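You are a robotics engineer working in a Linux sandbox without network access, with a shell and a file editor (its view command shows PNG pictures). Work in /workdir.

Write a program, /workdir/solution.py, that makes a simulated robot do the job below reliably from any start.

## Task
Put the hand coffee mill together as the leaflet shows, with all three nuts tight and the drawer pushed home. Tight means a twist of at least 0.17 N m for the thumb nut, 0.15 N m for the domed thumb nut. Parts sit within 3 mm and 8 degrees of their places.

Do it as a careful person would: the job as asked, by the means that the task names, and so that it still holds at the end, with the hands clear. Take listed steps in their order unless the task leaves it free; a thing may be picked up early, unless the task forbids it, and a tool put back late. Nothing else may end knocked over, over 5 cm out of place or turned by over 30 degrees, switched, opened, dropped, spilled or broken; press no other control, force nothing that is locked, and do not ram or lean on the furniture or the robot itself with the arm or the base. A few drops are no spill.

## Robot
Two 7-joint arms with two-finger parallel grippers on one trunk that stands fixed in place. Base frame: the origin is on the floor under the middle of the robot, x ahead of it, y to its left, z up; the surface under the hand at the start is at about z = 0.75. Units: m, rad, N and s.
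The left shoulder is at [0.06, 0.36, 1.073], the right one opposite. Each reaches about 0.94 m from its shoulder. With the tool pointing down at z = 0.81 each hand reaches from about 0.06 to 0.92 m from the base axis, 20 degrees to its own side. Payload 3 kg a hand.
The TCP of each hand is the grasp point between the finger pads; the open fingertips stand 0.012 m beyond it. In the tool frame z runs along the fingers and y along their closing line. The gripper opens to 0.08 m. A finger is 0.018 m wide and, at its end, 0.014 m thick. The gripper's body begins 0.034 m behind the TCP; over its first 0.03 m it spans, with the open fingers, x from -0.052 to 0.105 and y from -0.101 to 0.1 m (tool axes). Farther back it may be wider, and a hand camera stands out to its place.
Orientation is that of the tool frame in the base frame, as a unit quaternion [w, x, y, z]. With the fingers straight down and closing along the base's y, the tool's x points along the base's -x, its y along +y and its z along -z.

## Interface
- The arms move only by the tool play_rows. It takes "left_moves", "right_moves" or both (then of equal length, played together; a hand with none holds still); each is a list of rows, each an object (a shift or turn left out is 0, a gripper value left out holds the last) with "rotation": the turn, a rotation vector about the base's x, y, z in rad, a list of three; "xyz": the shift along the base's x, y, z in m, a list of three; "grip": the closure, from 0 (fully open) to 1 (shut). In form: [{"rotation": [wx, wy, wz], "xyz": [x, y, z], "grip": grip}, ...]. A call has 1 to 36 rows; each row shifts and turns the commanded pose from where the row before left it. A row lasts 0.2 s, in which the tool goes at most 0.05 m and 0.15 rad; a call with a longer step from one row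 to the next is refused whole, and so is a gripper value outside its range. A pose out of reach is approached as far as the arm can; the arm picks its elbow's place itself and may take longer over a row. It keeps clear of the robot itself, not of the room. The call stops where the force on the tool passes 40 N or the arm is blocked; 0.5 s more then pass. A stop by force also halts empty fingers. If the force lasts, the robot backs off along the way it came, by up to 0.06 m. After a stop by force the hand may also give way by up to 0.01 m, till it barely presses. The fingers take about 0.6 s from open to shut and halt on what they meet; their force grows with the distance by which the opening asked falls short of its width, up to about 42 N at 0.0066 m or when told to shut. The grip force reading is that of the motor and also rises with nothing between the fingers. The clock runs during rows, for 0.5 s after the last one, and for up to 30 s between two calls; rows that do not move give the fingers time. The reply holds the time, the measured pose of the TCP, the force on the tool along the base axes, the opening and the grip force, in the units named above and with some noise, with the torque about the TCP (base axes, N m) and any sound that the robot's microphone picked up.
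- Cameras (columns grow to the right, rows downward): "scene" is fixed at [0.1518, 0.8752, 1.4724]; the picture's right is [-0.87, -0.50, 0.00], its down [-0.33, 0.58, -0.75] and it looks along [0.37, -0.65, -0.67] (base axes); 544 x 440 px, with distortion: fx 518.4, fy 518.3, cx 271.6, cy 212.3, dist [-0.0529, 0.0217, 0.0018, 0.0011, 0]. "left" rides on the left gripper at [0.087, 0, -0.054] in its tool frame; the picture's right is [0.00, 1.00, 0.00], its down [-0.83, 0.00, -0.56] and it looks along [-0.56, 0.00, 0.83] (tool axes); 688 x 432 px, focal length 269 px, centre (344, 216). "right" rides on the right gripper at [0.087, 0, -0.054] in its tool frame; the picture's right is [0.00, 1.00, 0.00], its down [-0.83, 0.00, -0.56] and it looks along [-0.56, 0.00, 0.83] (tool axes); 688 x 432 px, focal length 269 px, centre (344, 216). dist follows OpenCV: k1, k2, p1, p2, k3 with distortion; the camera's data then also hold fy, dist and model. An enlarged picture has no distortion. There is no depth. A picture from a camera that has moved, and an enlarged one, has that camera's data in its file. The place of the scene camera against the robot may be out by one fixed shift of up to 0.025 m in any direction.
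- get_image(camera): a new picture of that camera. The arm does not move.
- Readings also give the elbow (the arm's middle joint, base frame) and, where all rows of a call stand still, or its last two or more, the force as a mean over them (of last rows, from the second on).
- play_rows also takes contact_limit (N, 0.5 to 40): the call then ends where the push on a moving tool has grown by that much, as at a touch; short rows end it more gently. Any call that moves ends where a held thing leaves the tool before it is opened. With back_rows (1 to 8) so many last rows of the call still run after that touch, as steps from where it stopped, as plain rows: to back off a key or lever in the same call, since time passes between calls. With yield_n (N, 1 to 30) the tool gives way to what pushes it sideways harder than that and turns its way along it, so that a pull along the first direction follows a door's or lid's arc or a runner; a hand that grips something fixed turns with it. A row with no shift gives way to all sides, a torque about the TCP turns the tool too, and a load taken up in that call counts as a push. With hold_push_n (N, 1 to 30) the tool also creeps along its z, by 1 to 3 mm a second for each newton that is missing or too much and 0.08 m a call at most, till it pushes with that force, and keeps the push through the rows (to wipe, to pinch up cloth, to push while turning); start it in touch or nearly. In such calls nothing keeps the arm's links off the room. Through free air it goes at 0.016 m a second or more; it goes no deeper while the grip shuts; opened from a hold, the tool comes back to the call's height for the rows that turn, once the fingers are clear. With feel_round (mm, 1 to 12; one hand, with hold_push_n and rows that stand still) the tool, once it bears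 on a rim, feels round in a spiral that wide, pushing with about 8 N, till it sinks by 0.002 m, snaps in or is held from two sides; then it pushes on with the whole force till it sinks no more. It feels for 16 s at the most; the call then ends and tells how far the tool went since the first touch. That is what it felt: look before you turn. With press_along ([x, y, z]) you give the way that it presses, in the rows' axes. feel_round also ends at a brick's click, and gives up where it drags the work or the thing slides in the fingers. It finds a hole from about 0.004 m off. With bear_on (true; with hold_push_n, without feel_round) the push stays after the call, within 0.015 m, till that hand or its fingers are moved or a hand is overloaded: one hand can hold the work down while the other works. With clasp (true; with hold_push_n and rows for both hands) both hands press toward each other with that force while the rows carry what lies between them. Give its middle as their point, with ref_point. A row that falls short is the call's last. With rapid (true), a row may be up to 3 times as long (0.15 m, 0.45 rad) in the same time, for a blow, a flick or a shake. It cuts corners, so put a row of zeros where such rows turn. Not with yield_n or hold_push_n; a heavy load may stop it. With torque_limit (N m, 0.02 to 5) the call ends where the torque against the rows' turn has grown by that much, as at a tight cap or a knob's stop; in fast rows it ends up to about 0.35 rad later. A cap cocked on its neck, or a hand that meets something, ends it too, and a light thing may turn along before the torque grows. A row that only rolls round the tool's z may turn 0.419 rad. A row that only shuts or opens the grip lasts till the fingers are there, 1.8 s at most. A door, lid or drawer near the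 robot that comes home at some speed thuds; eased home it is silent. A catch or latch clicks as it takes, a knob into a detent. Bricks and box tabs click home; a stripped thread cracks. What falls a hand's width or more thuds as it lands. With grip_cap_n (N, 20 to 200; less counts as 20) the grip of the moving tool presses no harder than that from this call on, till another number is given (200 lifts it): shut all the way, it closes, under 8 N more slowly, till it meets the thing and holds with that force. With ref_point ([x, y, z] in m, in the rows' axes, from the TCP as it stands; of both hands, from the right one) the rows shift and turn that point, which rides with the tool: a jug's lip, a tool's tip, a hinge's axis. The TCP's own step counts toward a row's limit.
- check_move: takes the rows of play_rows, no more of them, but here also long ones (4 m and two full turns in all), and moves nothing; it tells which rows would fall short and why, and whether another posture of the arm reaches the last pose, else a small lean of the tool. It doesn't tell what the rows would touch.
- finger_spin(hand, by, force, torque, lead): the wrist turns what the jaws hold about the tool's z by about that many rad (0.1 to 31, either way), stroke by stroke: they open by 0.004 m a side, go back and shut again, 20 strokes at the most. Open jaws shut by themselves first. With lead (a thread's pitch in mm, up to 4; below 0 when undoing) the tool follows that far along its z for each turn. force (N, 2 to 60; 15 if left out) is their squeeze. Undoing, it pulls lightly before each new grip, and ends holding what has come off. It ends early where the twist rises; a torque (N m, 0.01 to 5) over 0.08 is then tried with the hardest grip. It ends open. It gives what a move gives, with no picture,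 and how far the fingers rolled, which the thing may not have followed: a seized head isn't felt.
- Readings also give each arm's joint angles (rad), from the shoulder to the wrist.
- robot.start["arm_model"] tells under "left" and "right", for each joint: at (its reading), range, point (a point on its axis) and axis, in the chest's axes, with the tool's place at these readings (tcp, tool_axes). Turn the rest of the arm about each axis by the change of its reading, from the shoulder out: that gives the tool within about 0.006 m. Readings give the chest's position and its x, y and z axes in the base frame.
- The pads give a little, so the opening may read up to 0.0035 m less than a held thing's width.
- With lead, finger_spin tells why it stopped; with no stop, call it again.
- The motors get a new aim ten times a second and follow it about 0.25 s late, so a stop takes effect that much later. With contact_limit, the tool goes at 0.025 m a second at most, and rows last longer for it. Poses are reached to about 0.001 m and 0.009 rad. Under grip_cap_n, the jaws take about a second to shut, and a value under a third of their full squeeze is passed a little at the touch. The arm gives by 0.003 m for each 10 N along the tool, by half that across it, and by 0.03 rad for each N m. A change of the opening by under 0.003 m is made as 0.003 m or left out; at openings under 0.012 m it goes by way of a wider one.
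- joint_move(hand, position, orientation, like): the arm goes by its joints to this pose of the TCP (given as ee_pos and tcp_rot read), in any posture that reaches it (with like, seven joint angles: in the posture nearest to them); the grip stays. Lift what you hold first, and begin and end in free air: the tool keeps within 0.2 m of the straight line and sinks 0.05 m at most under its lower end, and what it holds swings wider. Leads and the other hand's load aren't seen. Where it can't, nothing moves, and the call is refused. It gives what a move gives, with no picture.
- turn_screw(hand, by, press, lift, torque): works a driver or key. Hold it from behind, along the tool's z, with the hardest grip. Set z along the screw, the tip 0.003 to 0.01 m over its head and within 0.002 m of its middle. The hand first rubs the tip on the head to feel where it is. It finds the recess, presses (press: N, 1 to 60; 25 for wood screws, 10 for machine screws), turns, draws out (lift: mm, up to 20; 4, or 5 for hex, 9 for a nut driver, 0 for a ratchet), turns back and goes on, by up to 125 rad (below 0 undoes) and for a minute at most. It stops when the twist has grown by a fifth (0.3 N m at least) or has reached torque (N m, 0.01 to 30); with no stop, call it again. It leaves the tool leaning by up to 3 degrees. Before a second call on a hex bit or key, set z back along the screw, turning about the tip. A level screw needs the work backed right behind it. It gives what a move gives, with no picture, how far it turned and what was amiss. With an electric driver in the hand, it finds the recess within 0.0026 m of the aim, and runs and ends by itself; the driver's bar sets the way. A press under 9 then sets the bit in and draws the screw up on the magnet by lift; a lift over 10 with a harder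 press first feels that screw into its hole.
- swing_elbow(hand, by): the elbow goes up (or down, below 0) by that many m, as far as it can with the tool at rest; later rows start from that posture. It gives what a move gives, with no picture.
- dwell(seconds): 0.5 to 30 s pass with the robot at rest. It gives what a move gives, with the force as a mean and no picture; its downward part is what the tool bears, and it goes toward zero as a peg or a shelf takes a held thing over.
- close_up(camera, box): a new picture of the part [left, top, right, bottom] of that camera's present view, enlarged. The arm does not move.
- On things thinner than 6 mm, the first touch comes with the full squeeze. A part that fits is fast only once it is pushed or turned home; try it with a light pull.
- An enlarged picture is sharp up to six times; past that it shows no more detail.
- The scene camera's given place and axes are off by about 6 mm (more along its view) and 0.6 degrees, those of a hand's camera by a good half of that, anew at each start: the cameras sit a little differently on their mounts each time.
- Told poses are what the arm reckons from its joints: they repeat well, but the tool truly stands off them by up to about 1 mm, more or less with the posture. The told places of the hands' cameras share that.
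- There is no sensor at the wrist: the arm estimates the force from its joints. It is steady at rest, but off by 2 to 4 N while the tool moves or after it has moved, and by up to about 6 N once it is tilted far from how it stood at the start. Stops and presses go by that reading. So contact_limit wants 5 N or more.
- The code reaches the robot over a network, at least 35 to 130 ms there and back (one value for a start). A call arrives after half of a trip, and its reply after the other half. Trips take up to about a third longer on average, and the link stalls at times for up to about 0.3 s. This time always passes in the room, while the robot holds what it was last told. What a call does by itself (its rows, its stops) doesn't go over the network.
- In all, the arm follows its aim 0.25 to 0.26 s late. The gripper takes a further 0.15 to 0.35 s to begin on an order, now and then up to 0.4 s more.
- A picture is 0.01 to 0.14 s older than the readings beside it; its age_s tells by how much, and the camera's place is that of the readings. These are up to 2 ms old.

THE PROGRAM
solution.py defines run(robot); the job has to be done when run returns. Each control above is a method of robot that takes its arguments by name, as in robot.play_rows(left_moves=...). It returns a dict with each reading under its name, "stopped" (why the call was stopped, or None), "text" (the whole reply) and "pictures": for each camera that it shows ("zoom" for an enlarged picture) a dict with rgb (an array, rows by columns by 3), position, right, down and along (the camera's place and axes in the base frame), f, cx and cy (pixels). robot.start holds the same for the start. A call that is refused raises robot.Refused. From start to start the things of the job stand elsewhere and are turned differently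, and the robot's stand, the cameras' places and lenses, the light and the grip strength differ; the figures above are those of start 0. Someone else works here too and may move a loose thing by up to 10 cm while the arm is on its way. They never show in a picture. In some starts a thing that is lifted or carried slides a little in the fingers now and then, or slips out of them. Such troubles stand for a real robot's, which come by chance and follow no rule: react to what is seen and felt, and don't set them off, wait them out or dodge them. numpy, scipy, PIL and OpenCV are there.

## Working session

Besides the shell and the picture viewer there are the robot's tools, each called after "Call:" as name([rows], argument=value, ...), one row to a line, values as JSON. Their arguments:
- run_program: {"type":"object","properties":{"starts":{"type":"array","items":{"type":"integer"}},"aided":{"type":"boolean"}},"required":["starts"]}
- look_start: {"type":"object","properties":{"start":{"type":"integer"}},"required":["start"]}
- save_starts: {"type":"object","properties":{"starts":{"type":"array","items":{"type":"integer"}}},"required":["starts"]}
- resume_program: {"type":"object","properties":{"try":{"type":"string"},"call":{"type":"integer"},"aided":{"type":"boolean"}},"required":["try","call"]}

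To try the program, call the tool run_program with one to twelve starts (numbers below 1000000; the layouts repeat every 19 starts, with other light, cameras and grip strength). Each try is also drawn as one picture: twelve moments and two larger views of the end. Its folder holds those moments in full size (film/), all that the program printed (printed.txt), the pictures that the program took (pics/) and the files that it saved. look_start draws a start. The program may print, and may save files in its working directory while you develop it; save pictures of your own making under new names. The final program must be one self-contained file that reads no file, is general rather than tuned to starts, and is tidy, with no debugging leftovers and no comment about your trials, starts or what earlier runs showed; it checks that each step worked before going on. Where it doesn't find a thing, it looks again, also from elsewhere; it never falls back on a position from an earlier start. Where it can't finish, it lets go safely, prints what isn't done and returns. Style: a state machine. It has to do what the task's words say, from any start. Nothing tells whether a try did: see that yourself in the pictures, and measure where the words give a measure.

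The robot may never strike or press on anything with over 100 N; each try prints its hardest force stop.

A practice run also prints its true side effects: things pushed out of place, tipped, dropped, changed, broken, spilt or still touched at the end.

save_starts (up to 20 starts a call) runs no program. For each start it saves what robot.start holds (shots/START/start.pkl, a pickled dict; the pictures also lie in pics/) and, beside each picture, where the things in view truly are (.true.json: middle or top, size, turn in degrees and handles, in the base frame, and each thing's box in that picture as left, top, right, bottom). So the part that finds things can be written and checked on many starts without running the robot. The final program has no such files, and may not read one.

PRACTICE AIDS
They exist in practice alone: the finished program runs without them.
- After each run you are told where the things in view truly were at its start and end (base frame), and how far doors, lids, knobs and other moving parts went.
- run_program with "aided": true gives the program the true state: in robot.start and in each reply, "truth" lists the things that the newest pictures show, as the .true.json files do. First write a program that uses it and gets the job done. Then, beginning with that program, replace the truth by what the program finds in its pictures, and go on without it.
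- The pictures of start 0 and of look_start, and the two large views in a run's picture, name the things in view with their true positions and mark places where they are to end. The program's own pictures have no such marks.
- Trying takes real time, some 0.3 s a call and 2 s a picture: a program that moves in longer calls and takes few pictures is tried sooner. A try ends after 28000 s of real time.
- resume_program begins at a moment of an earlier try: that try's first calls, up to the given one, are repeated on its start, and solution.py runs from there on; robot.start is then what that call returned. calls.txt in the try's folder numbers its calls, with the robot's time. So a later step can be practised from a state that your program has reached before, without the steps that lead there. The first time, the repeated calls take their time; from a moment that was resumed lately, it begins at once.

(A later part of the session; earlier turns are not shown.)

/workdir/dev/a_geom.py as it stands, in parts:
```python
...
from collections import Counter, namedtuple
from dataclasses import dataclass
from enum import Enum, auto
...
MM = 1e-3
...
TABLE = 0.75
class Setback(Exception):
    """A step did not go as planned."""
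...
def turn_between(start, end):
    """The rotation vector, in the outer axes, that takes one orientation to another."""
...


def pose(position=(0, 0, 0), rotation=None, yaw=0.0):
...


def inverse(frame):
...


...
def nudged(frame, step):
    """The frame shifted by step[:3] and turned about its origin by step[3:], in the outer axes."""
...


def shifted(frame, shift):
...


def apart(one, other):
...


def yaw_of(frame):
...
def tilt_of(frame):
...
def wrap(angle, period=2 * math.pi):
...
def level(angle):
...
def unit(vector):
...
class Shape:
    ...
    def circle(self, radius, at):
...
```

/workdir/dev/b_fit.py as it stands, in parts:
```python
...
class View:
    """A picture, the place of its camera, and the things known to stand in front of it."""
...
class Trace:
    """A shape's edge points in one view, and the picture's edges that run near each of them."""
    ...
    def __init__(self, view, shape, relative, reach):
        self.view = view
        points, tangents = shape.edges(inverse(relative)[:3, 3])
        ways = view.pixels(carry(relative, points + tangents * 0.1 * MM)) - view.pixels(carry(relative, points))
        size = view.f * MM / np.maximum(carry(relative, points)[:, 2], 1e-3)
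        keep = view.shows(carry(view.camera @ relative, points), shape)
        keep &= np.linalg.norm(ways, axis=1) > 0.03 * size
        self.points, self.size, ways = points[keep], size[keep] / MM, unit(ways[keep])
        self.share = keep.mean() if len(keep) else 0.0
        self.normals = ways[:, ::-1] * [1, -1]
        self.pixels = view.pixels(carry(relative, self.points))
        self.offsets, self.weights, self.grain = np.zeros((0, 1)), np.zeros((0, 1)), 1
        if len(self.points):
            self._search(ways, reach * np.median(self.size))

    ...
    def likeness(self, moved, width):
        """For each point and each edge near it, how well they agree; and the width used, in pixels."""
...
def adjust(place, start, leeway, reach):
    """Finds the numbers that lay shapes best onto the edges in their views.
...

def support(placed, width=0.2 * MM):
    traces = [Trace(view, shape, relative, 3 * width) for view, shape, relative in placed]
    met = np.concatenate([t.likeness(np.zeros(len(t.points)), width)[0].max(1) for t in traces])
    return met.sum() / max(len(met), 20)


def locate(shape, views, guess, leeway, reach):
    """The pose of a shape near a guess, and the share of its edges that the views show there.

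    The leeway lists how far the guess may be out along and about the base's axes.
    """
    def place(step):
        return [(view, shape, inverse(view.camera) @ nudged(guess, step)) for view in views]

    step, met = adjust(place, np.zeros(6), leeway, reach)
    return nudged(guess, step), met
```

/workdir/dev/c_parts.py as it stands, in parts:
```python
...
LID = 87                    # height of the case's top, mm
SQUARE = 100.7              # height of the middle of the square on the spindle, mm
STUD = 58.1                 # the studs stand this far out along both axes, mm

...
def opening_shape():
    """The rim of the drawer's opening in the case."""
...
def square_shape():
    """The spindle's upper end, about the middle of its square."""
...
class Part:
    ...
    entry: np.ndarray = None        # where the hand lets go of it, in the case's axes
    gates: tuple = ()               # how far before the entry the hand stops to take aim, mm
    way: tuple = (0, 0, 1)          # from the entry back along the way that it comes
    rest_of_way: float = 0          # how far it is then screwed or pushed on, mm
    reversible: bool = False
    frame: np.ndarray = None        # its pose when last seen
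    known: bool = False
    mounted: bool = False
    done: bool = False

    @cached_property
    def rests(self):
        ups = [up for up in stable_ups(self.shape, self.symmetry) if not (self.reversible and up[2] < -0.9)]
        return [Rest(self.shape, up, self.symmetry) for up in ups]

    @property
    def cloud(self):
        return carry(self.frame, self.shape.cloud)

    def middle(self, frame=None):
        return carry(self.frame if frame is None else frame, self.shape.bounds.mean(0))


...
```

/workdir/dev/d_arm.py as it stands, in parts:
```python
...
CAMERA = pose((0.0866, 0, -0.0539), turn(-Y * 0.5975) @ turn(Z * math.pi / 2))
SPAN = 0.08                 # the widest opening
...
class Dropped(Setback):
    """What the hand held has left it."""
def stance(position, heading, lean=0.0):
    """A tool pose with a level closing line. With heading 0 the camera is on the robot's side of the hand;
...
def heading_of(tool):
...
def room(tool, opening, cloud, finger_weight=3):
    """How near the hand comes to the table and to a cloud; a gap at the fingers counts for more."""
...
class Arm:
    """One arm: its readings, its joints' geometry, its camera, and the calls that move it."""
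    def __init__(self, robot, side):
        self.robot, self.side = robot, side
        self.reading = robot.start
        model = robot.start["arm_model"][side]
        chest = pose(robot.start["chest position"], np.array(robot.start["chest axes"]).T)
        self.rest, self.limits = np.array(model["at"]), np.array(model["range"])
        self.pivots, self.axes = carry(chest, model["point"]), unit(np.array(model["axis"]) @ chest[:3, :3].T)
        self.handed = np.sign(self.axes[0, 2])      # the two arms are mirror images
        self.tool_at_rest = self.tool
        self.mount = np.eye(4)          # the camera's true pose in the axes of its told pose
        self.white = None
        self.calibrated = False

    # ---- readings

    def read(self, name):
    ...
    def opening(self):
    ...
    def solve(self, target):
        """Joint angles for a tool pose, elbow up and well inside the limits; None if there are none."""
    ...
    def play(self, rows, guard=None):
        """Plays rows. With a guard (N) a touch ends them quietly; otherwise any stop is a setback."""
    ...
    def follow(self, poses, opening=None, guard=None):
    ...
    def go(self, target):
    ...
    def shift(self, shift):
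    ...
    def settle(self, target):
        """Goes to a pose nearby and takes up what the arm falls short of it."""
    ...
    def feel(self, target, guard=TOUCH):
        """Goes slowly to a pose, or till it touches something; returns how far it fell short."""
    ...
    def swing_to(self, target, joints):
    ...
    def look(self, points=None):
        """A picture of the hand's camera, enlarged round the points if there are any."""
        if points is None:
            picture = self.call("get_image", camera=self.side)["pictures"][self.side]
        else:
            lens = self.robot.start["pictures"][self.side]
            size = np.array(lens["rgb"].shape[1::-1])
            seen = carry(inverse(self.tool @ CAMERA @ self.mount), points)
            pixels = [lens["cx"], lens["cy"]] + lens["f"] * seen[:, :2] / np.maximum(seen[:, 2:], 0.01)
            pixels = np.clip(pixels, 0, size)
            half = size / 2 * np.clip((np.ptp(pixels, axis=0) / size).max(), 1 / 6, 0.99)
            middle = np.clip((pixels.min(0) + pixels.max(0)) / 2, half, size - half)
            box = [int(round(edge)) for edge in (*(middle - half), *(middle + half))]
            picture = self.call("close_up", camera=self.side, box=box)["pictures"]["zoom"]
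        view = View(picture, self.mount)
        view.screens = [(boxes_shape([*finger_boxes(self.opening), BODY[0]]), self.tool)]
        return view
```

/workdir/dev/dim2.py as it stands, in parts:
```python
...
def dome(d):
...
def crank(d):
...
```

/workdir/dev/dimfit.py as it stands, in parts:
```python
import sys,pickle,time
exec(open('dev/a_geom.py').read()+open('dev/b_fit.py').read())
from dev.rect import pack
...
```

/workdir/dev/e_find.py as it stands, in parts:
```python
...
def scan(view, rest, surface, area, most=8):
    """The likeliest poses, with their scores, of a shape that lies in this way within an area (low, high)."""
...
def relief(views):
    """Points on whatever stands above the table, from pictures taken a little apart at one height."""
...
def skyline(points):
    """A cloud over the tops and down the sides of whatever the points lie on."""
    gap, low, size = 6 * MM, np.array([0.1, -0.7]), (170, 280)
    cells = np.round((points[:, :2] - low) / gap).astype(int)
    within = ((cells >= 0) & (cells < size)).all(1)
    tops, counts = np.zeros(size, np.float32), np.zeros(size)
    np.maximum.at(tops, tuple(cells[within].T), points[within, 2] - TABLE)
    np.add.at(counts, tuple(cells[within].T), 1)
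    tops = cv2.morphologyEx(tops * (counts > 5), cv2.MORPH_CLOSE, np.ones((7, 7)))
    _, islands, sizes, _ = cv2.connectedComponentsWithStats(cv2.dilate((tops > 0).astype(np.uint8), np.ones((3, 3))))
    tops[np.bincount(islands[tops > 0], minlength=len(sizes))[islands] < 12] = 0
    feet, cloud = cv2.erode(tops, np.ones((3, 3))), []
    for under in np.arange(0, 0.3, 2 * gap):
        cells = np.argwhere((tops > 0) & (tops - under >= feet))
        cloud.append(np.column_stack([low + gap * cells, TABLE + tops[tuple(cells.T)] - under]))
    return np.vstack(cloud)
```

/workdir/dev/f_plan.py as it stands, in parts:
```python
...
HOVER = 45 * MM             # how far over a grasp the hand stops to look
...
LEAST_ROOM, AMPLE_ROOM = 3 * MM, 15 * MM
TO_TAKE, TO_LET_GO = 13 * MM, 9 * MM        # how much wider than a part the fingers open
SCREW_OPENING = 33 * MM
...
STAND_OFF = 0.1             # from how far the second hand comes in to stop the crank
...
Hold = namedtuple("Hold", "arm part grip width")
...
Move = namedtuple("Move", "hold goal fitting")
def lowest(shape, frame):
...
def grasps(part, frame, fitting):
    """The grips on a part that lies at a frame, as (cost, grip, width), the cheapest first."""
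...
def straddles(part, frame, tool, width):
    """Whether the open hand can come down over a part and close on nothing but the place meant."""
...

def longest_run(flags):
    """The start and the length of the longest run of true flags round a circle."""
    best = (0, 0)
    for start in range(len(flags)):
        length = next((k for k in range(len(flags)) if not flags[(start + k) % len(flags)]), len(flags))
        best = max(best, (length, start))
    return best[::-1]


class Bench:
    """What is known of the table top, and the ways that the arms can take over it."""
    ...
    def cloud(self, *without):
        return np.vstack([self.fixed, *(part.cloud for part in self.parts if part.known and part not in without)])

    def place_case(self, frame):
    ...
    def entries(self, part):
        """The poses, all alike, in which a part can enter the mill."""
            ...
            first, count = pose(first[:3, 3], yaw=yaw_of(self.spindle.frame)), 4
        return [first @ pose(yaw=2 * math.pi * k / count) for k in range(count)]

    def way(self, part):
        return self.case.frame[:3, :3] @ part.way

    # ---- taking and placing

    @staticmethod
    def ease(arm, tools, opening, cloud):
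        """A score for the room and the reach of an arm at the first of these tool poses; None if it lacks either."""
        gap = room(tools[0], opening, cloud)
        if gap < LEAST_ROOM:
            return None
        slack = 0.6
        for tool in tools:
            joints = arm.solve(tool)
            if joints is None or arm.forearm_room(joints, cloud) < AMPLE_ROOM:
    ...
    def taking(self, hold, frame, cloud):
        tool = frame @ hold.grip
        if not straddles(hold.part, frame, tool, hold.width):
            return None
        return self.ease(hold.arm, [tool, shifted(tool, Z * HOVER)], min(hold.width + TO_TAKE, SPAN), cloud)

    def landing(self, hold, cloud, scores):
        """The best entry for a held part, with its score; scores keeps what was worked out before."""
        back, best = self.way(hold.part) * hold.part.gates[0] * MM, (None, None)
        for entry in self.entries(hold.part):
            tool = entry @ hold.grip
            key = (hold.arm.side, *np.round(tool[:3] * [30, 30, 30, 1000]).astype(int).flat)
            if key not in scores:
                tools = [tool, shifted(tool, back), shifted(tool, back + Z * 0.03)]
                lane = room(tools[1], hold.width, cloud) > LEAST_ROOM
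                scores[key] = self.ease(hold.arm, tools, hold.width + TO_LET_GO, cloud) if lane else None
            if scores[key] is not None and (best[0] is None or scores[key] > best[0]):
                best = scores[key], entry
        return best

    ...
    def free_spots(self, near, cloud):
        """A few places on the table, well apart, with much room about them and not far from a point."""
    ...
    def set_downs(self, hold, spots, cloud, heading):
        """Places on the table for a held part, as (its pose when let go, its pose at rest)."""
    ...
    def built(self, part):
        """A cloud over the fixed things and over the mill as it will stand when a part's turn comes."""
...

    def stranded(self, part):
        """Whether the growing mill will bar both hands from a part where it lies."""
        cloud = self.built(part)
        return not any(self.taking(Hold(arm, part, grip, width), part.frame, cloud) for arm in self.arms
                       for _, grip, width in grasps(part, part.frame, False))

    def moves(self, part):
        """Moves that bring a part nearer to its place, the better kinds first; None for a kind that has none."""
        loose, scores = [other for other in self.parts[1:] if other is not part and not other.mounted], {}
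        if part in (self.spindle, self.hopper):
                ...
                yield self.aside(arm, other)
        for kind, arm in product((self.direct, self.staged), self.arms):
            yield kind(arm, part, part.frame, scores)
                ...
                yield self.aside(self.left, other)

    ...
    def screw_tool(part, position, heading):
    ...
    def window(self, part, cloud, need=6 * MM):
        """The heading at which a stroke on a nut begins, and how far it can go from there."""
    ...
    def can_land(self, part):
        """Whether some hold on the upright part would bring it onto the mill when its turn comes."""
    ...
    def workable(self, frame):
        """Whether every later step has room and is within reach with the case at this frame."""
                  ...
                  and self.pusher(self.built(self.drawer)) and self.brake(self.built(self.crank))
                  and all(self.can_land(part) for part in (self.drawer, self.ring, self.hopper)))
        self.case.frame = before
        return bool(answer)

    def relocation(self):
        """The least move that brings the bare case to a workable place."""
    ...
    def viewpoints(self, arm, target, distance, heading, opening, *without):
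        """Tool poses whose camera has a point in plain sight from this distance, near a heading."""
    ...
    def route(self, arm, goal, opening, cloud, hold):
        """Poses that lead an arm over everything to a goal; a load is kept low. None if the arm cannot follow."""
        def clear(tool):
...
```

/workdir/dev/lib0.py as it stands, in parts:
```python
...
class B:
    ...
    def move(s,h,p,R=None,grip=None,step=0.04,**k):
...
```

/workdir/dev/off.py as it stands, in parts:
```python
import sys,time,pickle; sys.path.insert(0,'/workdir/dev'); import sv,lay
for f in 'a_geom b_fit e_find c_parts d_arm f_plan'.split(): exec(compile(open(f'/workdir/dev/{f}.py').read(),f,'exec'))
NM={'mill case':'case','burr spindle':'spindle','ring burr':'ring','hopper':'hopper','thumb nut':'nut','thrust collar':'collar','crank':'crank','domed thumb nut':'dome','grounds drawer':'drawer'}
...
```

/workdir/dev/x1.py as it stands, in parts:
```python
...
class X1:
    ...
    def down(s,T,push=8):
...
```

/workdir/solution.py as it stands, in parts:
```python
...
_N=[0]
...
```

```bash
cd /workdir && python3 - <<'E'
s=open('dev/b_fit.py').read()
old=s[s.index("def support("):s.index("def locate(")]
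new='''def matches(placed, width=0.2 * MM):
    """For each edge point that should be in sight, how well its picture bears it out, from 0 to 1."""
    traces = [Trace(view, shape, relative, 3 * width) for view, shape, relative in placed]
    return np.concatenate([t.likeness(np.zeros(len(t.points)), width)[0].max(1) for t in traces])


def support(placed):
    met = matches(placed)
    return met.sum() / max(len(met), 20)


def laid(shapes, views, frame):
    return [(view, shape, inverse(view.camera) @ frame) for view in views for shape in shapes]


'''
s=s.replace(old,new)
old=s[s.index("def locate("):]
new='''def locate(shapes, views, guess, leeway, reach):
    """The pose near a guess that some shapes share, and the share of their edges that the views show there.

    The leeway lists how far the guess may be out along and about the base's axes.
    """
    step, met = adjust(lambda step: laid(shapes, views, nudged(guess, step)), np.zeros(6), leeway, reach)
    return nudged(guess, step), met
'''
s=s.replace(old,new)
s=s.replace("        self.share = keep.mean() if len(keep) else 0.0\n","")
open('dev/b_fit.py','w').write(s)

s=open('dev/e_find.py').read()
s=s.replace('''    _, islands, sizes, _ = cv2.connectedComponentsWithStats(cv2.dilate((tops > 0).astype(np.uint8), np.ones((3, 3))))
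    tops[np.bincount(islands[tops > 0], minlength=len(sizes))[islands] < 12] = 0
''','''    count, islands = cv2.connectedComponents(cv2.dilate((tops > 0).astype(np.uint8), np.ones((3, 3))))
    tops[np.bincount(islands[tops > 0], minlength=count)[islands] < 12] = 0
    summits = (tops > 0.07) & (tops > cv2.dilate(tops, np.ones((11, 11))) - 0.015)
    tops[summits] += 0.035              # a clear top, such as a bottle's neck, does not show in the pictures
''')
s=s.replace("np.arange(0, 0.3, 2 * gap)","np.arange(0, 0.34, 2 * gap)")
open('dev/e_find.py','w').write(s)

s=open('dev/c_parts.py').read()
s=s.replace("from dataclasses","from dataclasses")
s=s.replace('''    done: bool = False
''','''    done: bool = False
    spoilt: tuple = ()              # tool poses at which taking it has failed
''')
s=s.replace('''    def middle(self, frame=None):''','''    def corners(self, margin=6 * MM):
        return carry(self.frame, list(product(*(self.shape.bounds + [[-margin], [margin]]).T)))

    def middle(self, frame=None):''')
open('dev/c_parts.py','w').write(s)

s=open('dev/d_arm.py').read()
s=s.replace('''        self.white = None
        self.calibrated = False
''','''        self.calibrated = False
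        self.white = self.view(robot.start["pictures"][side]).white
''')
s=s.replace('''        view = View(picture, self.mount)
        view.screens''','''        return self.view(picture)

    def view(self, picture):
        view = View(picture, self.mount)
        view.screens''')
s=s.replace('''    @staticmethod
    def grip_row''','''    def raise_elbow(self):
        if abs(self.joints[2]) > 0.35:
            self.call("swing_elbow", hand=self.side, by=0.3)

    def stroke_rows(self, sweep, width, opening):
        """Rows that grip a knurled head, turn it clockwise, let go and turn back."""
        count = math.ceil(sweep / 0.38)
        there, back = ([{"rotation": [0, 0, way * sweep / count]}] * count for way in (-1, 1))
        return [self.grip_row(width - 3 * MM), *there, self.grip_row(opening), *back]

    def twist(self, sweep, torque):
        """One stroke on a knurled head that ends where the twist reaches a torque; whether it did."""
        reply = self.call("finger_spin", hand=self.side, by=min(sweep, 1.1), torque=torque, lead=PITCH / MM)
        if reply["stopped"] and "torque asked" not in reply["stopped"]:
            raise Setback(f"the stroke was stopped: {reply['stopped']}")
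        return bool(reply["stopped"])

    @staticmethod
    def grip_row''')
open('dev/d_arm.py','w').write(s)
s=open('dev/c_parts.py').read()
s=s.replace("STUD = 58.1 ","PITCH = 1 * MM              # of all three threads\nSTUD = 58.1 ")
open('dev/c_parts.py','w').write(s)

s=open('dev/f_plan.py').read()
s=s.replace('''        return np.vstack([self.fixed, *(part.cloud for part in self.parts if part.known and part not in without)])
''','''        there = (part for part in self.parts if part.known or part.mounted)
        return np.vstack([self.fixed, *(part.cloud for part in there if part not in without)])

    def loose(self):
        return [part for part in self.parts if part.known and not part.mounted and part is not self.case]

    def note(self, part, frame):
        """Takes note of where a part lies; what was taken for a fixed thing there is that part."""
        if part is self.case:
            self.place_case(frame)
        part.frame, part.known = frame, True
        self.fixed = self.fixed[~covered(self.fixed, part.cloud, 12 * MM)]
''')
s=s.replace('''def longest_run(''','''def covered(points, cloud, margin):
    """Which points lie beside a cloud, seen from above, and not much higher than it."""
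    near = cKDTree(cloud[:, :2]).query(points[:, :2], distance_upper_bound=margin)[0] < margin
    return near & (points[:, 2] < cloud[:, 2].max() + 0.06)


def longest_run(''')
s=s.replace('''        if not straddles(hold.part, frame, tool, hold.width):
''','''        tried = any(apart(tool, other) < 5 * MM and np.allclose(tool, other, atol=0.2) for other in hold.part.spoilt)
        if tried or not straddles(hold.part, frame, tool, hold.width):
''')
s=s.replace('''                lane = room(tools[1], hold.width, cloud) > LEAST_ROOM
''','''                lane = all(room(shifted(tool, way), hold.width, cloud) > LEAST_ROOM for way in (back, Z * RISE))
''')
s=s.replace("SKIM = ","RISE = 20 * MM              # how far it rises with a part that it has taken, or from one that it has let go\nSKIM = ")
old=s[s.index("    def stranded("):s.index("        for kind, arm in product(")]
new='''    def barred(self, part):
        """Whether the growing mill will keep both hands from a part where it lies."""
        def free(cloud):
            return any(self.taking(Hold(arm, part, grip, width), part.frame, cloud) for arm in self.arms
                       for _, grip, width in grasps(part, part.frame, False))

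        return apart(part.frame, self.case.frame) < 0.3 and not free(self.built(part)) and free(self.fixed)

    def moves(self, part):
        """Moves that bring a part nearer to its place, the better kinds first; None for a kind that has none."""
        loose, scores = [other for other in self.loose() if other is not part], {}
        if part in (self.spindle, self.hopper):
            for other, arm in product(filter(self.barred, loose), self.arms):
                yield self.aside(arm, other)
'''
s=s.replace(old,new)
s=s.replace('''                  and all(self.can_land(part) for part in (self.drawer, self.ring, self.hopper)))
''','''                  and all(self.can_land(part) for part in (self.drawer, self.ring, self.hopper))
                  and not any(self.barred(part) for part in self.loose()))
''')
open('dev/f_plan.py','w').write(s)
E
cat > dev/g_crew.py <<'E'


# --------------------------------------------------------------------------- getting about and looking

PARKING = {"left": stance((0.35, 0.55, 1.15), 0), "right": stance((0.35, -0.45, 1.15), 0)}
# Where the left camera looks down on the table from: its place, and the hand's heading and lean.
STATIONS = [*(((0.5, y, 1.2), 0, 0.46) for y in (0.55, 0.25, -0.05)),
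            *(((0.62, y, 1.2), y - 0.4 - math.pi, 0.85) for y in (-0.03, 0.25, 0.55))]
TABLE_TOP = np.array([[0.2, -0.3], [1.0, 0.85]])

# How far a pose may be out along and about the base's axes, by what is known of it.
LYING = (0.005, 0.005, 0.001, 0.003, 0.003, 0.08)
ANYHOW = (0.003, 0.003, 0.003, 0.04, 0.04, 0.04)
ON_AXIS = (0.0004, 0.0004, 0.003, 0.01, 0.01, 0.04)
MOUNT = (0.004, 0.004, 0.004, 0.006, 0.006, 0.006)
GLIMPSED, SEEN = 0.3, 0.45      # the share of its edges by which a part counts as found from afar, and close by


def upright(frame):
    return pose((*frame[:2, 3], TABLE), yaw=yaw_of(frame))


def tint_factor(part, view, frame, white):
    tint = view.tint(part.shape, frame, white)
    return None if tint is None else math.exp(-(np.linalg.norm(tint - part.tint) / 0.45) ** 4)


class Crew:
    """The two arms at the bench: how they get about, and how they find and measure the parts."""

    def __init__(self, robot):
        self.bench = Bench(Arm(robot, "left"), Arm(robot, "right"))
        self.hold = None
        self.opening, self.square = opening_shape(), square_shape()

    def other(self, arm):
        return self.bench.right if arm is self.bench.left else self.bench.left

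    # ---- getting about

    def travel(self, arm, goal, opening=None):
        """Takes an arm over everything to a goal; if it cannot simply follow, it changes its posture high up."""
        hold = self.hold if self.hold and self.hold.arm is arm else None
        other = self.other(arm)
        cloud = np.vstack([self.bench.cloud(hold and hold.part), other.cloud(other.tool, other.joints, other.opening)])

        def way_to(target):
            return self.bench.route(arm, target, max(arm.opening, opening or 0), cloud, hold)

        def aloft(tool):
            out = (tool[:3, 3] - arm.pivots[0]) * (1, 1, 0)
            return pose(arm.pivots[0] + unit(out) * np.clip(np.linalg.norm(out), 0.42, 0.52) + Z * 0.04, tool[:3, :3])

        way = way_to(goal)
        if way is None:
            up, joints = way_to(aloft(arm.tool)), arm.solve(aloft(goal))
            if up is not None and joints is not None:
                arm.follow(up)
                arm.swing_to(aloft(goal), joints)
                way = way_to(goal)
        if way is None:
            raise Setback(f"the {arm.side} arm finds no way")
        arm.follow(way, opening)
        arm.raise_elbow()
        if apart(arm.tool, goal) > 8 * MM:
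            raise Setback(f"the {arm.side} arm fell short")

    def park(self, arm):
        if apart(arm.tool, PARKING[arm.side]) > 0.02:
            self.travel(arm, PARKING[arm.side])

    def call_in(self, arm):
        """Makes an arm ready for close work."""
        self.park(self.other(arm))
        if not arm.calibrated:
            self.calibrate(arm, self.circle_case(arm))

    # ---- pictures

    def screened(self, view):
        view.screens[1:] = [(part.shape, part.frame) for part in self.bench.parts if part.known]
        return view

    def look(self, arm, points=None):
        if self.hold:
            self.hold.part.frame = self.hold.arm.tool @ inverse(self.hold.grip)
        return self.screened(arm.look(points))

    def look_from(self, arm, tools, points=None):
        """A view from the first of these tool poses; None if there is none."""
        for tool in islice(tools, 1):
            self.travel(arm, tool, SPAN)
            return self.look(arm, points)
        return None

    def tour(self, steps):
        """For each station, the views from these steps beside it."""
        arm, groups = self.bench.left, []
        self.park(self.bench.right)
        for place, heading, lean in STATIONS:
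            tool = stance((0, 0, 0), heading, lean)
            tool = shifted(tool, place - (tool @ CAMERA)[:3, 3])
            groups.append([self.look_from(arm, [shifted(tool, step)]) for step in steps])
        return groups

    # ---- the case

    def circle_case(self, arm):
        """Close views of the case from each side that the arm can reach."""
        case, views = self.bench.case, []
        mill = [part for part in self.bench.parts if part.mounted or part is case]
        bearing = arm.bearing(case.frame[:3, 3])
        asides = sorted(wrap(yaw_of(case.frame) - bearing + k * math.pi / 2 - 0.7 * arm.handed) for k in range(4))
        for aside in asides[::int(arm.handed)]:
            heading = bearing + aside + 0.7 * arm.handed
            tools = self.bench.viewpoints(arm, carry(case.frame, Z * 0.07), 0.28, heading, SPAN, *mill)
            views.append(self.look_from(arm, tools, case.corners()))
        return [view for view in views if view]

    def calibrate(self, arm, views, reach=0.012):
        """Works out together how a camera sits on its hand and where the case stands."""
        case = self.bench.case
        guess = upright(case.frame)

        def place(numbers):
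            frame, mount = nudged(guess, numbers[:6]), nudged(arm.mount, numbers[6:])
            return [(view, case.shape, inverse(view.told @ mount) @ frame) for view in views]

        numbers, met = adjust(place, np.zeros(12), (0.01, 0.01, 0.002, 0.002, 0.002, 0.05, *MOUNT), reach)
        if len(views) < 2 or met < GLIMPSED:
            case.known = False
            raise Setback("the case is not where it was seen")
        arm.mount, arm.calibrated = nudged(arm.mount, numbers[6:]), True
        self.bench.note(case, nudged(guess, numbers[:6]))
        for view in views:
            view.camera = view.told @ arm.mount

    def orient_case(self, views):
        """Of the case's four sides, finds the one with the drawer's opening."""
        case = self.bench.case
        frames = [case.frame @ pose(yaw=k * math.pi / 2) for k in range(4)]
        tops = [support(laid([case.shape], views, frame)) for frame in frames[:2]]
        fronts = frames[int(np.argmax(tops))::2]
        self.bench.note(case, max(fronts, key=lambda frame: (matches(laid([self.opening], views, frame)) - 0.3).sum()))

    def sight_case(self, arm):
        """Measures the case afresh from where the hand is."""
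        case = self.bench.case
        view = self.look(arm, case.corners())
        for reach in (3 * MM, 12 * MM):
            frame, met = locate([case.shape, self.opening], [view], upright(case.frame), LYING, reach)
            if met > SEEN:
                self.bench.place_case(frame)
                return
        case.known = False
        raise Setback("the case is not where it was seen")

    def sight_square(self, arm):
        """Measures where the spindle's upper end stands, and how its square is turned."""
        spindle = self.bench.spindle
        guess = pose(carry(self.bench.case.frame @ spindle.entry, Z * SQUARE * MM), yaw=yaw_of(spindle.frame))
        view = self.look(arm, guess[:3, 3] + 0.018 * np.vstack([np.eye(3), -np.eye(3)]))
        view.screens = [screen for screen in view.screens if screen[0] is not spindle.shape]
        fits = [locate([self.square], [view], guess @ pose(yaw=yaw), (0.002, 0.002, 0.0003, 0, 0, 0.3), 4 * MM)
                for yaw in np.radians((0, 22, 45, 67))]
        frame, met = max(fits, key=lambda fit: fit[1])
        spindle.frame = (frame if met > GLIMPSED else guess) @ pose(-Z * SQUARE * MM)

    # ---- the other parts

    def sight(self, arm, part, leeway, reaches=(4 * MM, 10 * MM)):
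        """Measures a part afresh from where the hand is."""
        view = self.look(arm, part.corners(9 * MM))
        for reach in reaches:
            frame, met = locate([part.shape], [view], part.frame, np.array(leeway) * reach / reaches[0], reach)
            if met > SEEN:
                part.frame = frame
                return True
        return False

    def gauge(self):
        """Measures how the held part sits between the fingers."""
        arm, part = self.hold.arm, self.hold.part
        if not self.sight(arm, part, ANYHOW):
            raise Setback(f"the {part.name} does not sit in the fingers as it should")
        self.hold = self.hold._replace(grip=inverse(part.frame) @ arm.tool)

    def spot(self, part, views, white, places, most=8):
        """Where views from afar may show a part, as (score, frame), the likeliest first.

        Each place is a way of lying, the height of a surface and an area on it.
        """
        def rated(score, frame, seen_in):
            factors = [tint_factor(part, view, frame, white) for view in seen_in]
            return score * max((factor for factor in factors if factor is not None), default=0), frame

        taken = cKDTree(np.vstack([np.zeros((1, 3)), *(one.cloud for one in self.bench.parts if one.known)]))
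        found = [rated(*entry, [view]) for view in map(self.screened, views) for place in places
                 for entry in scan(view, *place)]
        frames = []
        for _, frame in sorted(found, key=lambda entry: -entry[0]):
            solid = carry(frame, part.shape.cloud[::7])
            free = (taken.query(solid[solid[:, 2] > solid[:, 2].min() + 3 * MM])[0] < 3 * MM).mean() < 0.04
            if free and not any(apart(frame, other) < 8 * MM and np.allclose(frame, other, atol=0.3) for other in frames):
                frames.append(frame)
            if len(frames) == most:
                break
        fits = [locate([part.shape], views, frame, LYING, 6 * MM) for frame in frames]
        return sorted((rated(met, frame, views) for frame, met in fits), key=lambda entry: -entry[0])

    def examine(self, part, frame):
        """Looks closely, from two sides, whether a part lies at a frame, and takes note of it if so."""
        target, distance = part.middle(frame), 0.15 + 0.7 * np.ptp(part.shape.bounds, axis=0).max()
        part.frame = frame
        for arm in self.bench.arms:
            headings = arm.bearing(target) + np.array([0.7, -0.9]) * -arm.handed
            stands = [list(islice(self.bench.viewpoints(arm, target, distance, one, SPAN), 1)) for one in headings]
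            if all(stands):
                self.call_in(arm)
                views = [self.look_from(arm, tools, part.corners(0.015)) for tools in stands]
                frame, met = locate([part.shape], views, frame, (0.006, 0.006, 0.002, 0.05, 0.05, 0.2), 8 * MM)
                if met * max(tint_factor(part, view, frame, arm.white) or 0 for view in views) > SEEN:
                    self.bench.note(part, frame)
                break
        return part.known

    def search(self, part, views, area):
        """Looks for a part in these views, lying in any way on the table or on the case."""
        case = self.bench.case
        places = [(rest, TABLE, area) for rest in part.rests]
        if np.ptp(part.shape.bounds, axis=0).max() < 0.13:
            places += [(rest, TABLE + LID * MM, case.frame[:2, 3] + [[-0.096], [0.096]]) for rest in part.rests]
        spots = self.spot(part, views, self.bench.left.white, places, 14)
        return any(self.examine(part, frame) for score, frame in spots[:3] if score > 0.6 * GLIMPSED)

    def search_near(self, part):
        """Looks for a part round the place where it was last."""
        arm, last = self.bench.left, np.array([*part.middle()[:2], TABLE])
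        self.call_in(arm)
        views = []
        for aside, lean in ((0.6, 0.45), (-2.4, 0.6)):
            tool = stance((0, 0, 0), arm.bearing(last) + aside, lean)
            tools = (shifted(tool, last + Z * 0.36 - back * level(arm.bearing(last)) - (tool @ CAMERA)[:3, 3])
                     for back in np.arange(0, 0.3, 0.04))
            views.append(self.look_from(arm, (one for one in tools if self.bench.ease(arm, [one], SPAN, self.bench.cloud()))))
        return self.search(part, [view for view in views if view], last[:2] + [[-0.216], [0.216]])

    def find_case(self, views):
        """Finds the case in views from the stations, then measures it, and the camera, close by."""
        arm, case = self.bench.left, self.bench.case
        mill = [part for part in self.bench.parts if part.mounted]
        for part in mill:
            part.known = False
        spots = self.spot(case, views, arm.white, [(case.rests[0], TABLE, TABLE_TOP)], 5)
        if not spots:
            raise Setback("the case is nowhere to be seen")
        for part in mill:
            part.known = True
        self.bench.note(case, spots[0][1])
        self.calibrate(arm, views)
        self.orient_case(views)

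    def survey(self):
        """Finds the parts, the largest first, and the relief of everything else on the table."""
        bench, arm = self.bench, self.bench.left
        groups = self.tour((0 * X, 0.07 * X, 0.07 * Y))
        firsts = [group[0] for group in groups]
        self.find_case(firsts)
        for view in (view for group in groups for view in group):
            view.camera = view.told @ arm.mount
        for part in (bench.drawer, bench.hopper, bench.crank, bench.ring, bench.spindle, bench.collar, *bench.nuts,
                     bench.dome):
            for score, frame in self.spot(part, firsts, arm.white, [(part.rests[0], TABLE, TABLE_TOP)])[:1]:
                if score > GLIMPSED:
                    bench.note(part, frame)
        points = np.vstack([relief(group) for group in groups])
        for part in bench.parts:
            if part.known:
                points = points[~covered(points, part.cloud, 20 * MM)]
        bench.fixed = skyline(points)

    def measure_case(self):
        views = self.circle_case(self.bench.left)
        self.calibrate(self.bench.left, views, 5 * MM)
        self.orient_case(views)
E
cat > dev/h_job.py <<'E'


# --------------------------------------------------------------------------- the job

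TIGHT = 0.3                 # the twist, in N m, that each nut is brought to
SETBACKS_A_STEP, MOVES_A_STEP = 10, 16
# Where a part that will not go in is tried next, sideways from where it seems to belong, in mm.
NUDGES = [(0, 0), (0, 0), (0.7, 0), (-0.7, 0), (0, 0.7), (0, -0.7)]


class State(Enum):
    SURVEY = auto()         # find the parts and the obstacles
    PLAN = auto()           # choose what to do next
    FIND = auto()           # look for a part whose place is not known
    GRASP = auto()
    CARRY = auto()
    SEAT = auto()           # put the held part into its place on the mill
    CHECK = auto()          # see that it sits there
    SET_DOWN = auto()       # put the held part on the table
    TIGHTEN = auto()
    PUSH = auto()           # push the drawer home
    RECOVER = auto()        # get free after a setback
    LEAVE = auto()          # take the hands clear and tell what is not done
    END = auto()


class Job:
    """The state machine. Each state is a method that returns the next one, or raises a setback."""

    def __init__(self, robot):
        self.crew = Crew(robot)
        self.bench = self.crew.bench
        self.step = self.bench.case         # the first part of the leaflet that is not done
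        self.move = None
        self.ways_out = {}                  # for a hand in a tight place, the pose that frees it
        self.setbacks, self.moves = Counter(), Counter()
        self.surveyed = False

    def run(self):
        state = State.SURVEY
        while state is not State.END:
            try:
                state = getattr(self, state.name.lower())()
            except Setback as setback:
                print(f"{self.step.name}: {setback}")
                self.setbacks[self.step] += 1
                if isinstance(setback, Dropped):
                    self.lose_hold()
                state = State.RECOVER if self.setbacks[self.step] < SETBACKS_A_STEP + 4 else State.LEAVE

    def lose_hold(self):
        hold, self.crew.hold = self.crew.hold, None
        if hold:
            hold.part.frame, hold.part.known = hold.arm.tool @ inverse(hold.grip), False

    def come_out(self):
        while self.ways_out:
            arm, tool = self.ways_out.popitem()
            arm.go(tool)

    # ---- choosing and finding

    def survey(self):
        self.crew.survey()
        self.crew.measure_case()
        self.surveyed = True
        return State.PLAN

    def missing(self):
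        """A part that has to be found before going on."""
        return next((part for part in self.bench.parts
                     if not part.known and (part is self.step or part.frame is not None)), None)

    def plan(self):
        bench = self.bench
        if all(part.done for part in bench.parts):
            return State.LEAVE
        part = self.step = next(part for part in bench.parts if not part.done)
        if self.setbacks[part] >= SETBACKS_A_STEP or self.moves[part] >= MOVES_A_STEP:
            return State.LEAVE
        if not self.surveyed:
            return State.SURVEY
        if self.missing():
            return State.FIND
        if part.mounted:
            return State.PUSH if part is bench.drawer else State.TIGHTEN
        self.moves[part] += 1
        if part is bench.case:
            self.move = None if self.moves[part] > 5 or bench.workable(part.frame) else bench.relocation()
            part.done = self.move is None
            return State.PLAN if part.done else State.GRASP
        self.move = next(filter(None, bench.moves(part)), None)
        if self.move is None:
            part.known, part.spoilt = False, ()
            raise Setback("no hand can get at it")
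        return State.GRASP

    def find(self):
        crew, part = self.crew, self.missing()
        if part is self.bench.case:
            crew.find_case([view for view, in crew.tour([0 * X])])
            crew.measure_case()
        elif not (part.frame is not None and crew.search_near(part)):
            step = 0.05 * level(2.4 * self.setbacks[self.step])
            if not crew.search(part, [view for view, in crew.tour([step])], TABLE_TOP):
                part.frame = None
                raise Setback(f"the {part.name} is nowhere to be seen")
        return State.PLAN

    # ---- taking and placing

    def grasp(self):
        crew, hold = self.crew, self.move.hold
        arm, part, before = hold.arm, hold.part, hold.part.frame
        crew.call_in(arm)
        part.spoilt += (part.frame @ hold.grip,)
        crew.travel(arm, shifted(part.frame @ hold.grip, Z * HOVER), min(hold.width + TO_TAKE, SPAN))
        lying = lowest(part.shape, part.frame) < TABLE + 3 * MM and tilt_of(part.frame) < 0.1
        part.known = crew.sight(arm, part, LYING if lying else ANYHOW)
        if not part.known or apart(part.frame, before) > 5 * MM:
            part.spoilt = part.spoilt[:-1]
            return State.PLAN
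        tool = part.frame @ hold.grip
        self.ways_out[arm] = shifted(tool, Z * HOVER)
        arm.go(shifted(tool, Z * 18 * MM))
        if arm.feel(tool) > 2 * MM:
            raise Setback(f"the fingers met something on the way down to the {part.name}")
        arm.settle(tool)
        arm.grip(0)
        if not hold.width - 4 * MM < arm.opening < hold.width + 2 * MM:
            arm.grip(min(hold.width + TO_TAKE, SPAN))
            part.known = False
            raise Setback(f"the fingers did not close on the {part.name} as they should")
        crew.hold, part.spoilt = hold._replace(grip=inverse(part.frame) @ arm.tool), ()
        self.ways_out.clear()
        arm.shift(Z * (8 * MM if part is self.bench.case else RISE))
        crew.gauge()
        return State.CARRY

    def carry(self):
        hold, goal = self.crew.hold, self.move.goal
        if not self.move.fitting:
            self.crew.travel(hold.arm, shifted(goal @ hold.grip, Z * 14 * MM))
            return State.SET_DOWN
        if apart(hold.grip, self.move.hold.grip) > 2 * MM or not np.allclose(hold.grip, self.move.hold.grip, atol=0.08):
            goal = self.bench.landing(hold, self.bench.cloud(hold.part), {})[1]
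        if goal is None:
            raise Setback(f"the {hold.part.name} has turned in the fingers")
        self.crew.travel(hold.arm, shifted(goal @ hold.grip, self.bench.way(hold.part) * hold.part.gates[0] * MM))
        return State.SEAT

    def aim(self, gate):
        """The tool pose that puts the held part at its entry, from fresh measures of both."""
        crew, bench = self.crew, self.bench
        arm, part = crew.hold.arm, crew.hold.part
        crew.gauge()
        crew.sight_case(arm)
        over_spindle = part.entry[2, 3] + gate * MM * part.way[2] > 0.13
        if over_spindle:
            crew.sight_square(arm)
        entry = min(bench.entries(part), key=lambda entry: np.linalg.norm(turn_between(part.frame, entry)))
        if part.reversible and part.frame[2, 2] < 0 or np.linalg.norm(turn_between(part.frame, entry)) > 0.85:
            raise Setback(f"the {part.name} has turned in the fingers")
        if over_spindle:
            entry[:2, 3] = bench.spindle.frame[:2, 3]
        return entry @ crew.hold.grip

    def seat(self):
        crew = self.crew
        arm, part = crew.hold.arm, crew.hold.part
        way = self.bench.way(part)
        self.ways_out[arm] = arm.tool
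        for gate, end in zip(part.gates, (*part.gates[1:], -1.0 * part.way[2])):
            for nudge in NUDGES:
                tool = self.aim(gate)
                if apart(arm.tool, shifted(tool, way * gate * MM)) > 3 * MM:
                    arm.go(shifted(tool, way * gate * MM))
                    tool = self.aim(gate)
                sideways = np.array([nudge[0] * tool[:3, 1], nudge[1] * np.cross(way, tool[:3, 1])]).sum(0)
                tool = shifted(tool, sideways * MM)
                arm.settle(shifted(tool, way * gate * MM))
                if arm.feel(shifted(tool, way * end * MM)) < (2 - min(end, 0)) * MM:
                    break
                arm.go(shifted(tool, way * gate * MM))
            else:
                raise Setback(f"the {part.name} will not go in")
        part.frame, part.mounted = arm.tool @ inverse(crew.hold.grip), True
        width, crew.hold = crew.hold.width, None
        self.ways_out.clear()
        arm.grip(width + TO_LET_GO)
        arm.shift(Z * RISE)
        arm.shift(way * max(part.gates[0] * MM - RISE, RISE))
        return State.CHECK

    def place_of(self, arm, part, leeway):
        """A mounted part's pose in the case's axes, from fresh measures of both; None if it is not to be seen."""
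        self.crew.sight_case(arm)
        return inverse(self.bench.case.frame) @ part.frame if self.crew.sight(arm, part, leeway) else None

    def check(self):
        arm, part = self.move.hold.arm, self.step
        place = self.place_of(arm, part, (0.001, 0.001, 0.002, 0.03, 0.03, 0.04))
        if place is None or apart(place, part.entry) > 3 * MM or tilt_of(place) > 0.12:
            part.mounted, part.known = False, place is not None
            raise Setback(f"the {part.name} does not sit in its place")
        part.done = not part.rest_of_way
        return State.PLAN

    def set_down(self):
        crew = self.crew
        arm, part = crew.hold.arm, crew.hold.part
        seen = crew.sight(arm, part, ANYHOW)
        grip = inverse(part.frame) @ arm.tool
        if seen and np.linalg.norm(turn_between(part.frame, self.move.goal)) < 0.25:
            arm.settle(shifted(self.move.goal @ grip, Z * 10 * MM))
        arm.feel(shifted(arm.tool, Z * (TABLE - 1 * MM - lowest(part.shape, arm.tool @ inverse(grip)))))
        part.frame, width, crew.hold = arm.tool @ inverse(grip), crew.hold.width, None
        arm.grip(min(width + TO_LET_GO, SPAN))
        arm.shift(Z * HOVER)
        part.known = tilt_of(part.frame) < 0.3
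        if part.known:
            part.frame = upright(part.frame)
            part.known = crew.sight(arm, part, LYING)
        return State.PLAN

    # ---- screwing and pushing

    def over_nut(self, nut, heading):
        """The tool pose that grips a nut on its thread, and how far the nut has yet to go down."""
        crew, bench = self.crew, self.bench
        crew.sight_case(bench.left)
        axis = carry(bench.case.frame, nut.entry[:3, 3])
        nut.frame = pose((*axis[:2], nut.frame[2, 3]))
        if not crew.sight(bench.left, nut, ON_AXIS):
            nut.mounted = nut.known = False
            raise Setback(f"the {nut.name} is not on its thread")
        return bench.screw_tool(nut, nut.frame[:3, 3], heading), nut.frame[2, 3] - axis[2] + nut.rest_of_way * MM

    def run_down(self, nut, heading, sweep):
        """Screws a nut down in quick strokes, and tightens it in careful ones."""
        arm, width = self.bench.left, nut.pinches[0].width * MM
        tool, gap = self.over_nut(nut, heading)
        arm.go(shifted(tool, Z * 14 * MM))
        if arm.feel(tool) > 2 * MM:
            raise Setback(f"the fingers met something on the way down to the {nut.name}")
        stroke, advance = arm.stroke_rows(sweep, width, SCREW_OPENING), PITCH * sweep / (2 * math.pi)
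        for _ in range(12):
            count = min(36 // len(stroke), int((gap - 1.3 * MM) / advance))
            if count < 1:
                break
            arm.settle(tool)
            arm.play(stroke * count)
            tool, gap = self.over_nut(nut, heading)
        stops = 0
        for number in range(45):
            arm.settle(tool)
            stops = stops + 1 if arm.twist(sweep, TIGHT) else 0
            arm.go(tool)
            if stops == 2 or number % 5 == 4:
                tool, gap = self.over_nut(nut, heading)
            if stops == 2 and gap < 2 * MM:
                return
            if stops == 2 or gap > (nut.rest_of_way - 2) * MM:
                break
        raise Setback(f"the {nut.name} does not go home")

    def turn_crank(self, heading, sweep):
        """Turns the crank, by its tight nut, to the side where the leaflet shows it."""
        bench, arm = self.bench, self.bench.left
        for _ in range(12):
            ahead = wrap(yaw_of(bench.crank.frame) - yaw_of(bench.case.frame) - 3.06) + 3.06
            if ahead < 0.06:
                return
            angle = min(ahead, sweep)
            arm.settle(self.over_nut(bench.dome, heading)[0])
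            arm.play(arm.stroke_rows(angle, bench.dome.pinches[0].width * MM, SCREW_OPENING))
            bench.crank.frame = bench.crank.frame @ pose(yaw=-angle)
            if angle == ahead:
                self.crew.sight(arm, bench.crank, (0.0005, 0.0005, 0.001, 0.01, 0.01, 0.15), (10 * MM,))

    def tighten(self):
        crew, bench, nut = self.crew, self.bench, self.step
        left, right = bench.arms
        if nut is bench.dome:
            brake = bench.brake(bench.cloud(nut, bench.crank), yaw_of(bench.crank.frame))
            if brake is None:
                raise Setback("there is no room to stop the crank")
            stop, side, heading, sweep = brake
            crew.park(left)
            crew.travel(right, stop @ pose(-Z * STAND_OFF), 0)
            self.ways_out[right] = right.tool
            right.go(stop)
        else:
            heading, sweep = bench.window(nut, bench.cloud(nut))
            if sweep < 0.3:
                raise Setback("there is no room to turn it")
            crew.call_in(left)
        crew.travel(left, shifted(bench.screw_tool(nut, nut.frame[:3, 3], heading), Z * HOVER), SCREW_OPENING)
        self.ways_out[left] = left.tool
        self.run_down(nut, heading, sweep)
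        nut.done = True
        if nut is bench.dome:
            bench.crank.frame = pose(bench.crank.frame[:3, 3], yaw=side + 0.3)
            right.go(self.ways_out.pop(right))
            crew.sight(left, bench.crank, (0.0005, 0.0005, 0.001, 0.01, 0.01, 0.15), (14 * MM,))
            self.turn_crank(heading, sweep)
        self.come_out()
        return State.PLAN

    def push(self):
        crew, bench, drawer = self.crew, self.bench, self.bench.drawer
        home = drawer.entry[1, 3] + drawer.rest_of_way * MM
        pusher = bench.pusher(bench.cloud(drawer))
        if pusher is None:
            raise Setback("there is no room to push it")
        arm, way = pusher[0], bench.way(drawer)
        crew.call_in(arm)
        grip = inverse(bench.case.frame) @ pusher[1]
        crew.travel(arm, shifted(bench.case.frame @ grip, way * (drawer.rest_of_way + 12) * MM), 0)
        self.ways_out[arm] = arm.tool
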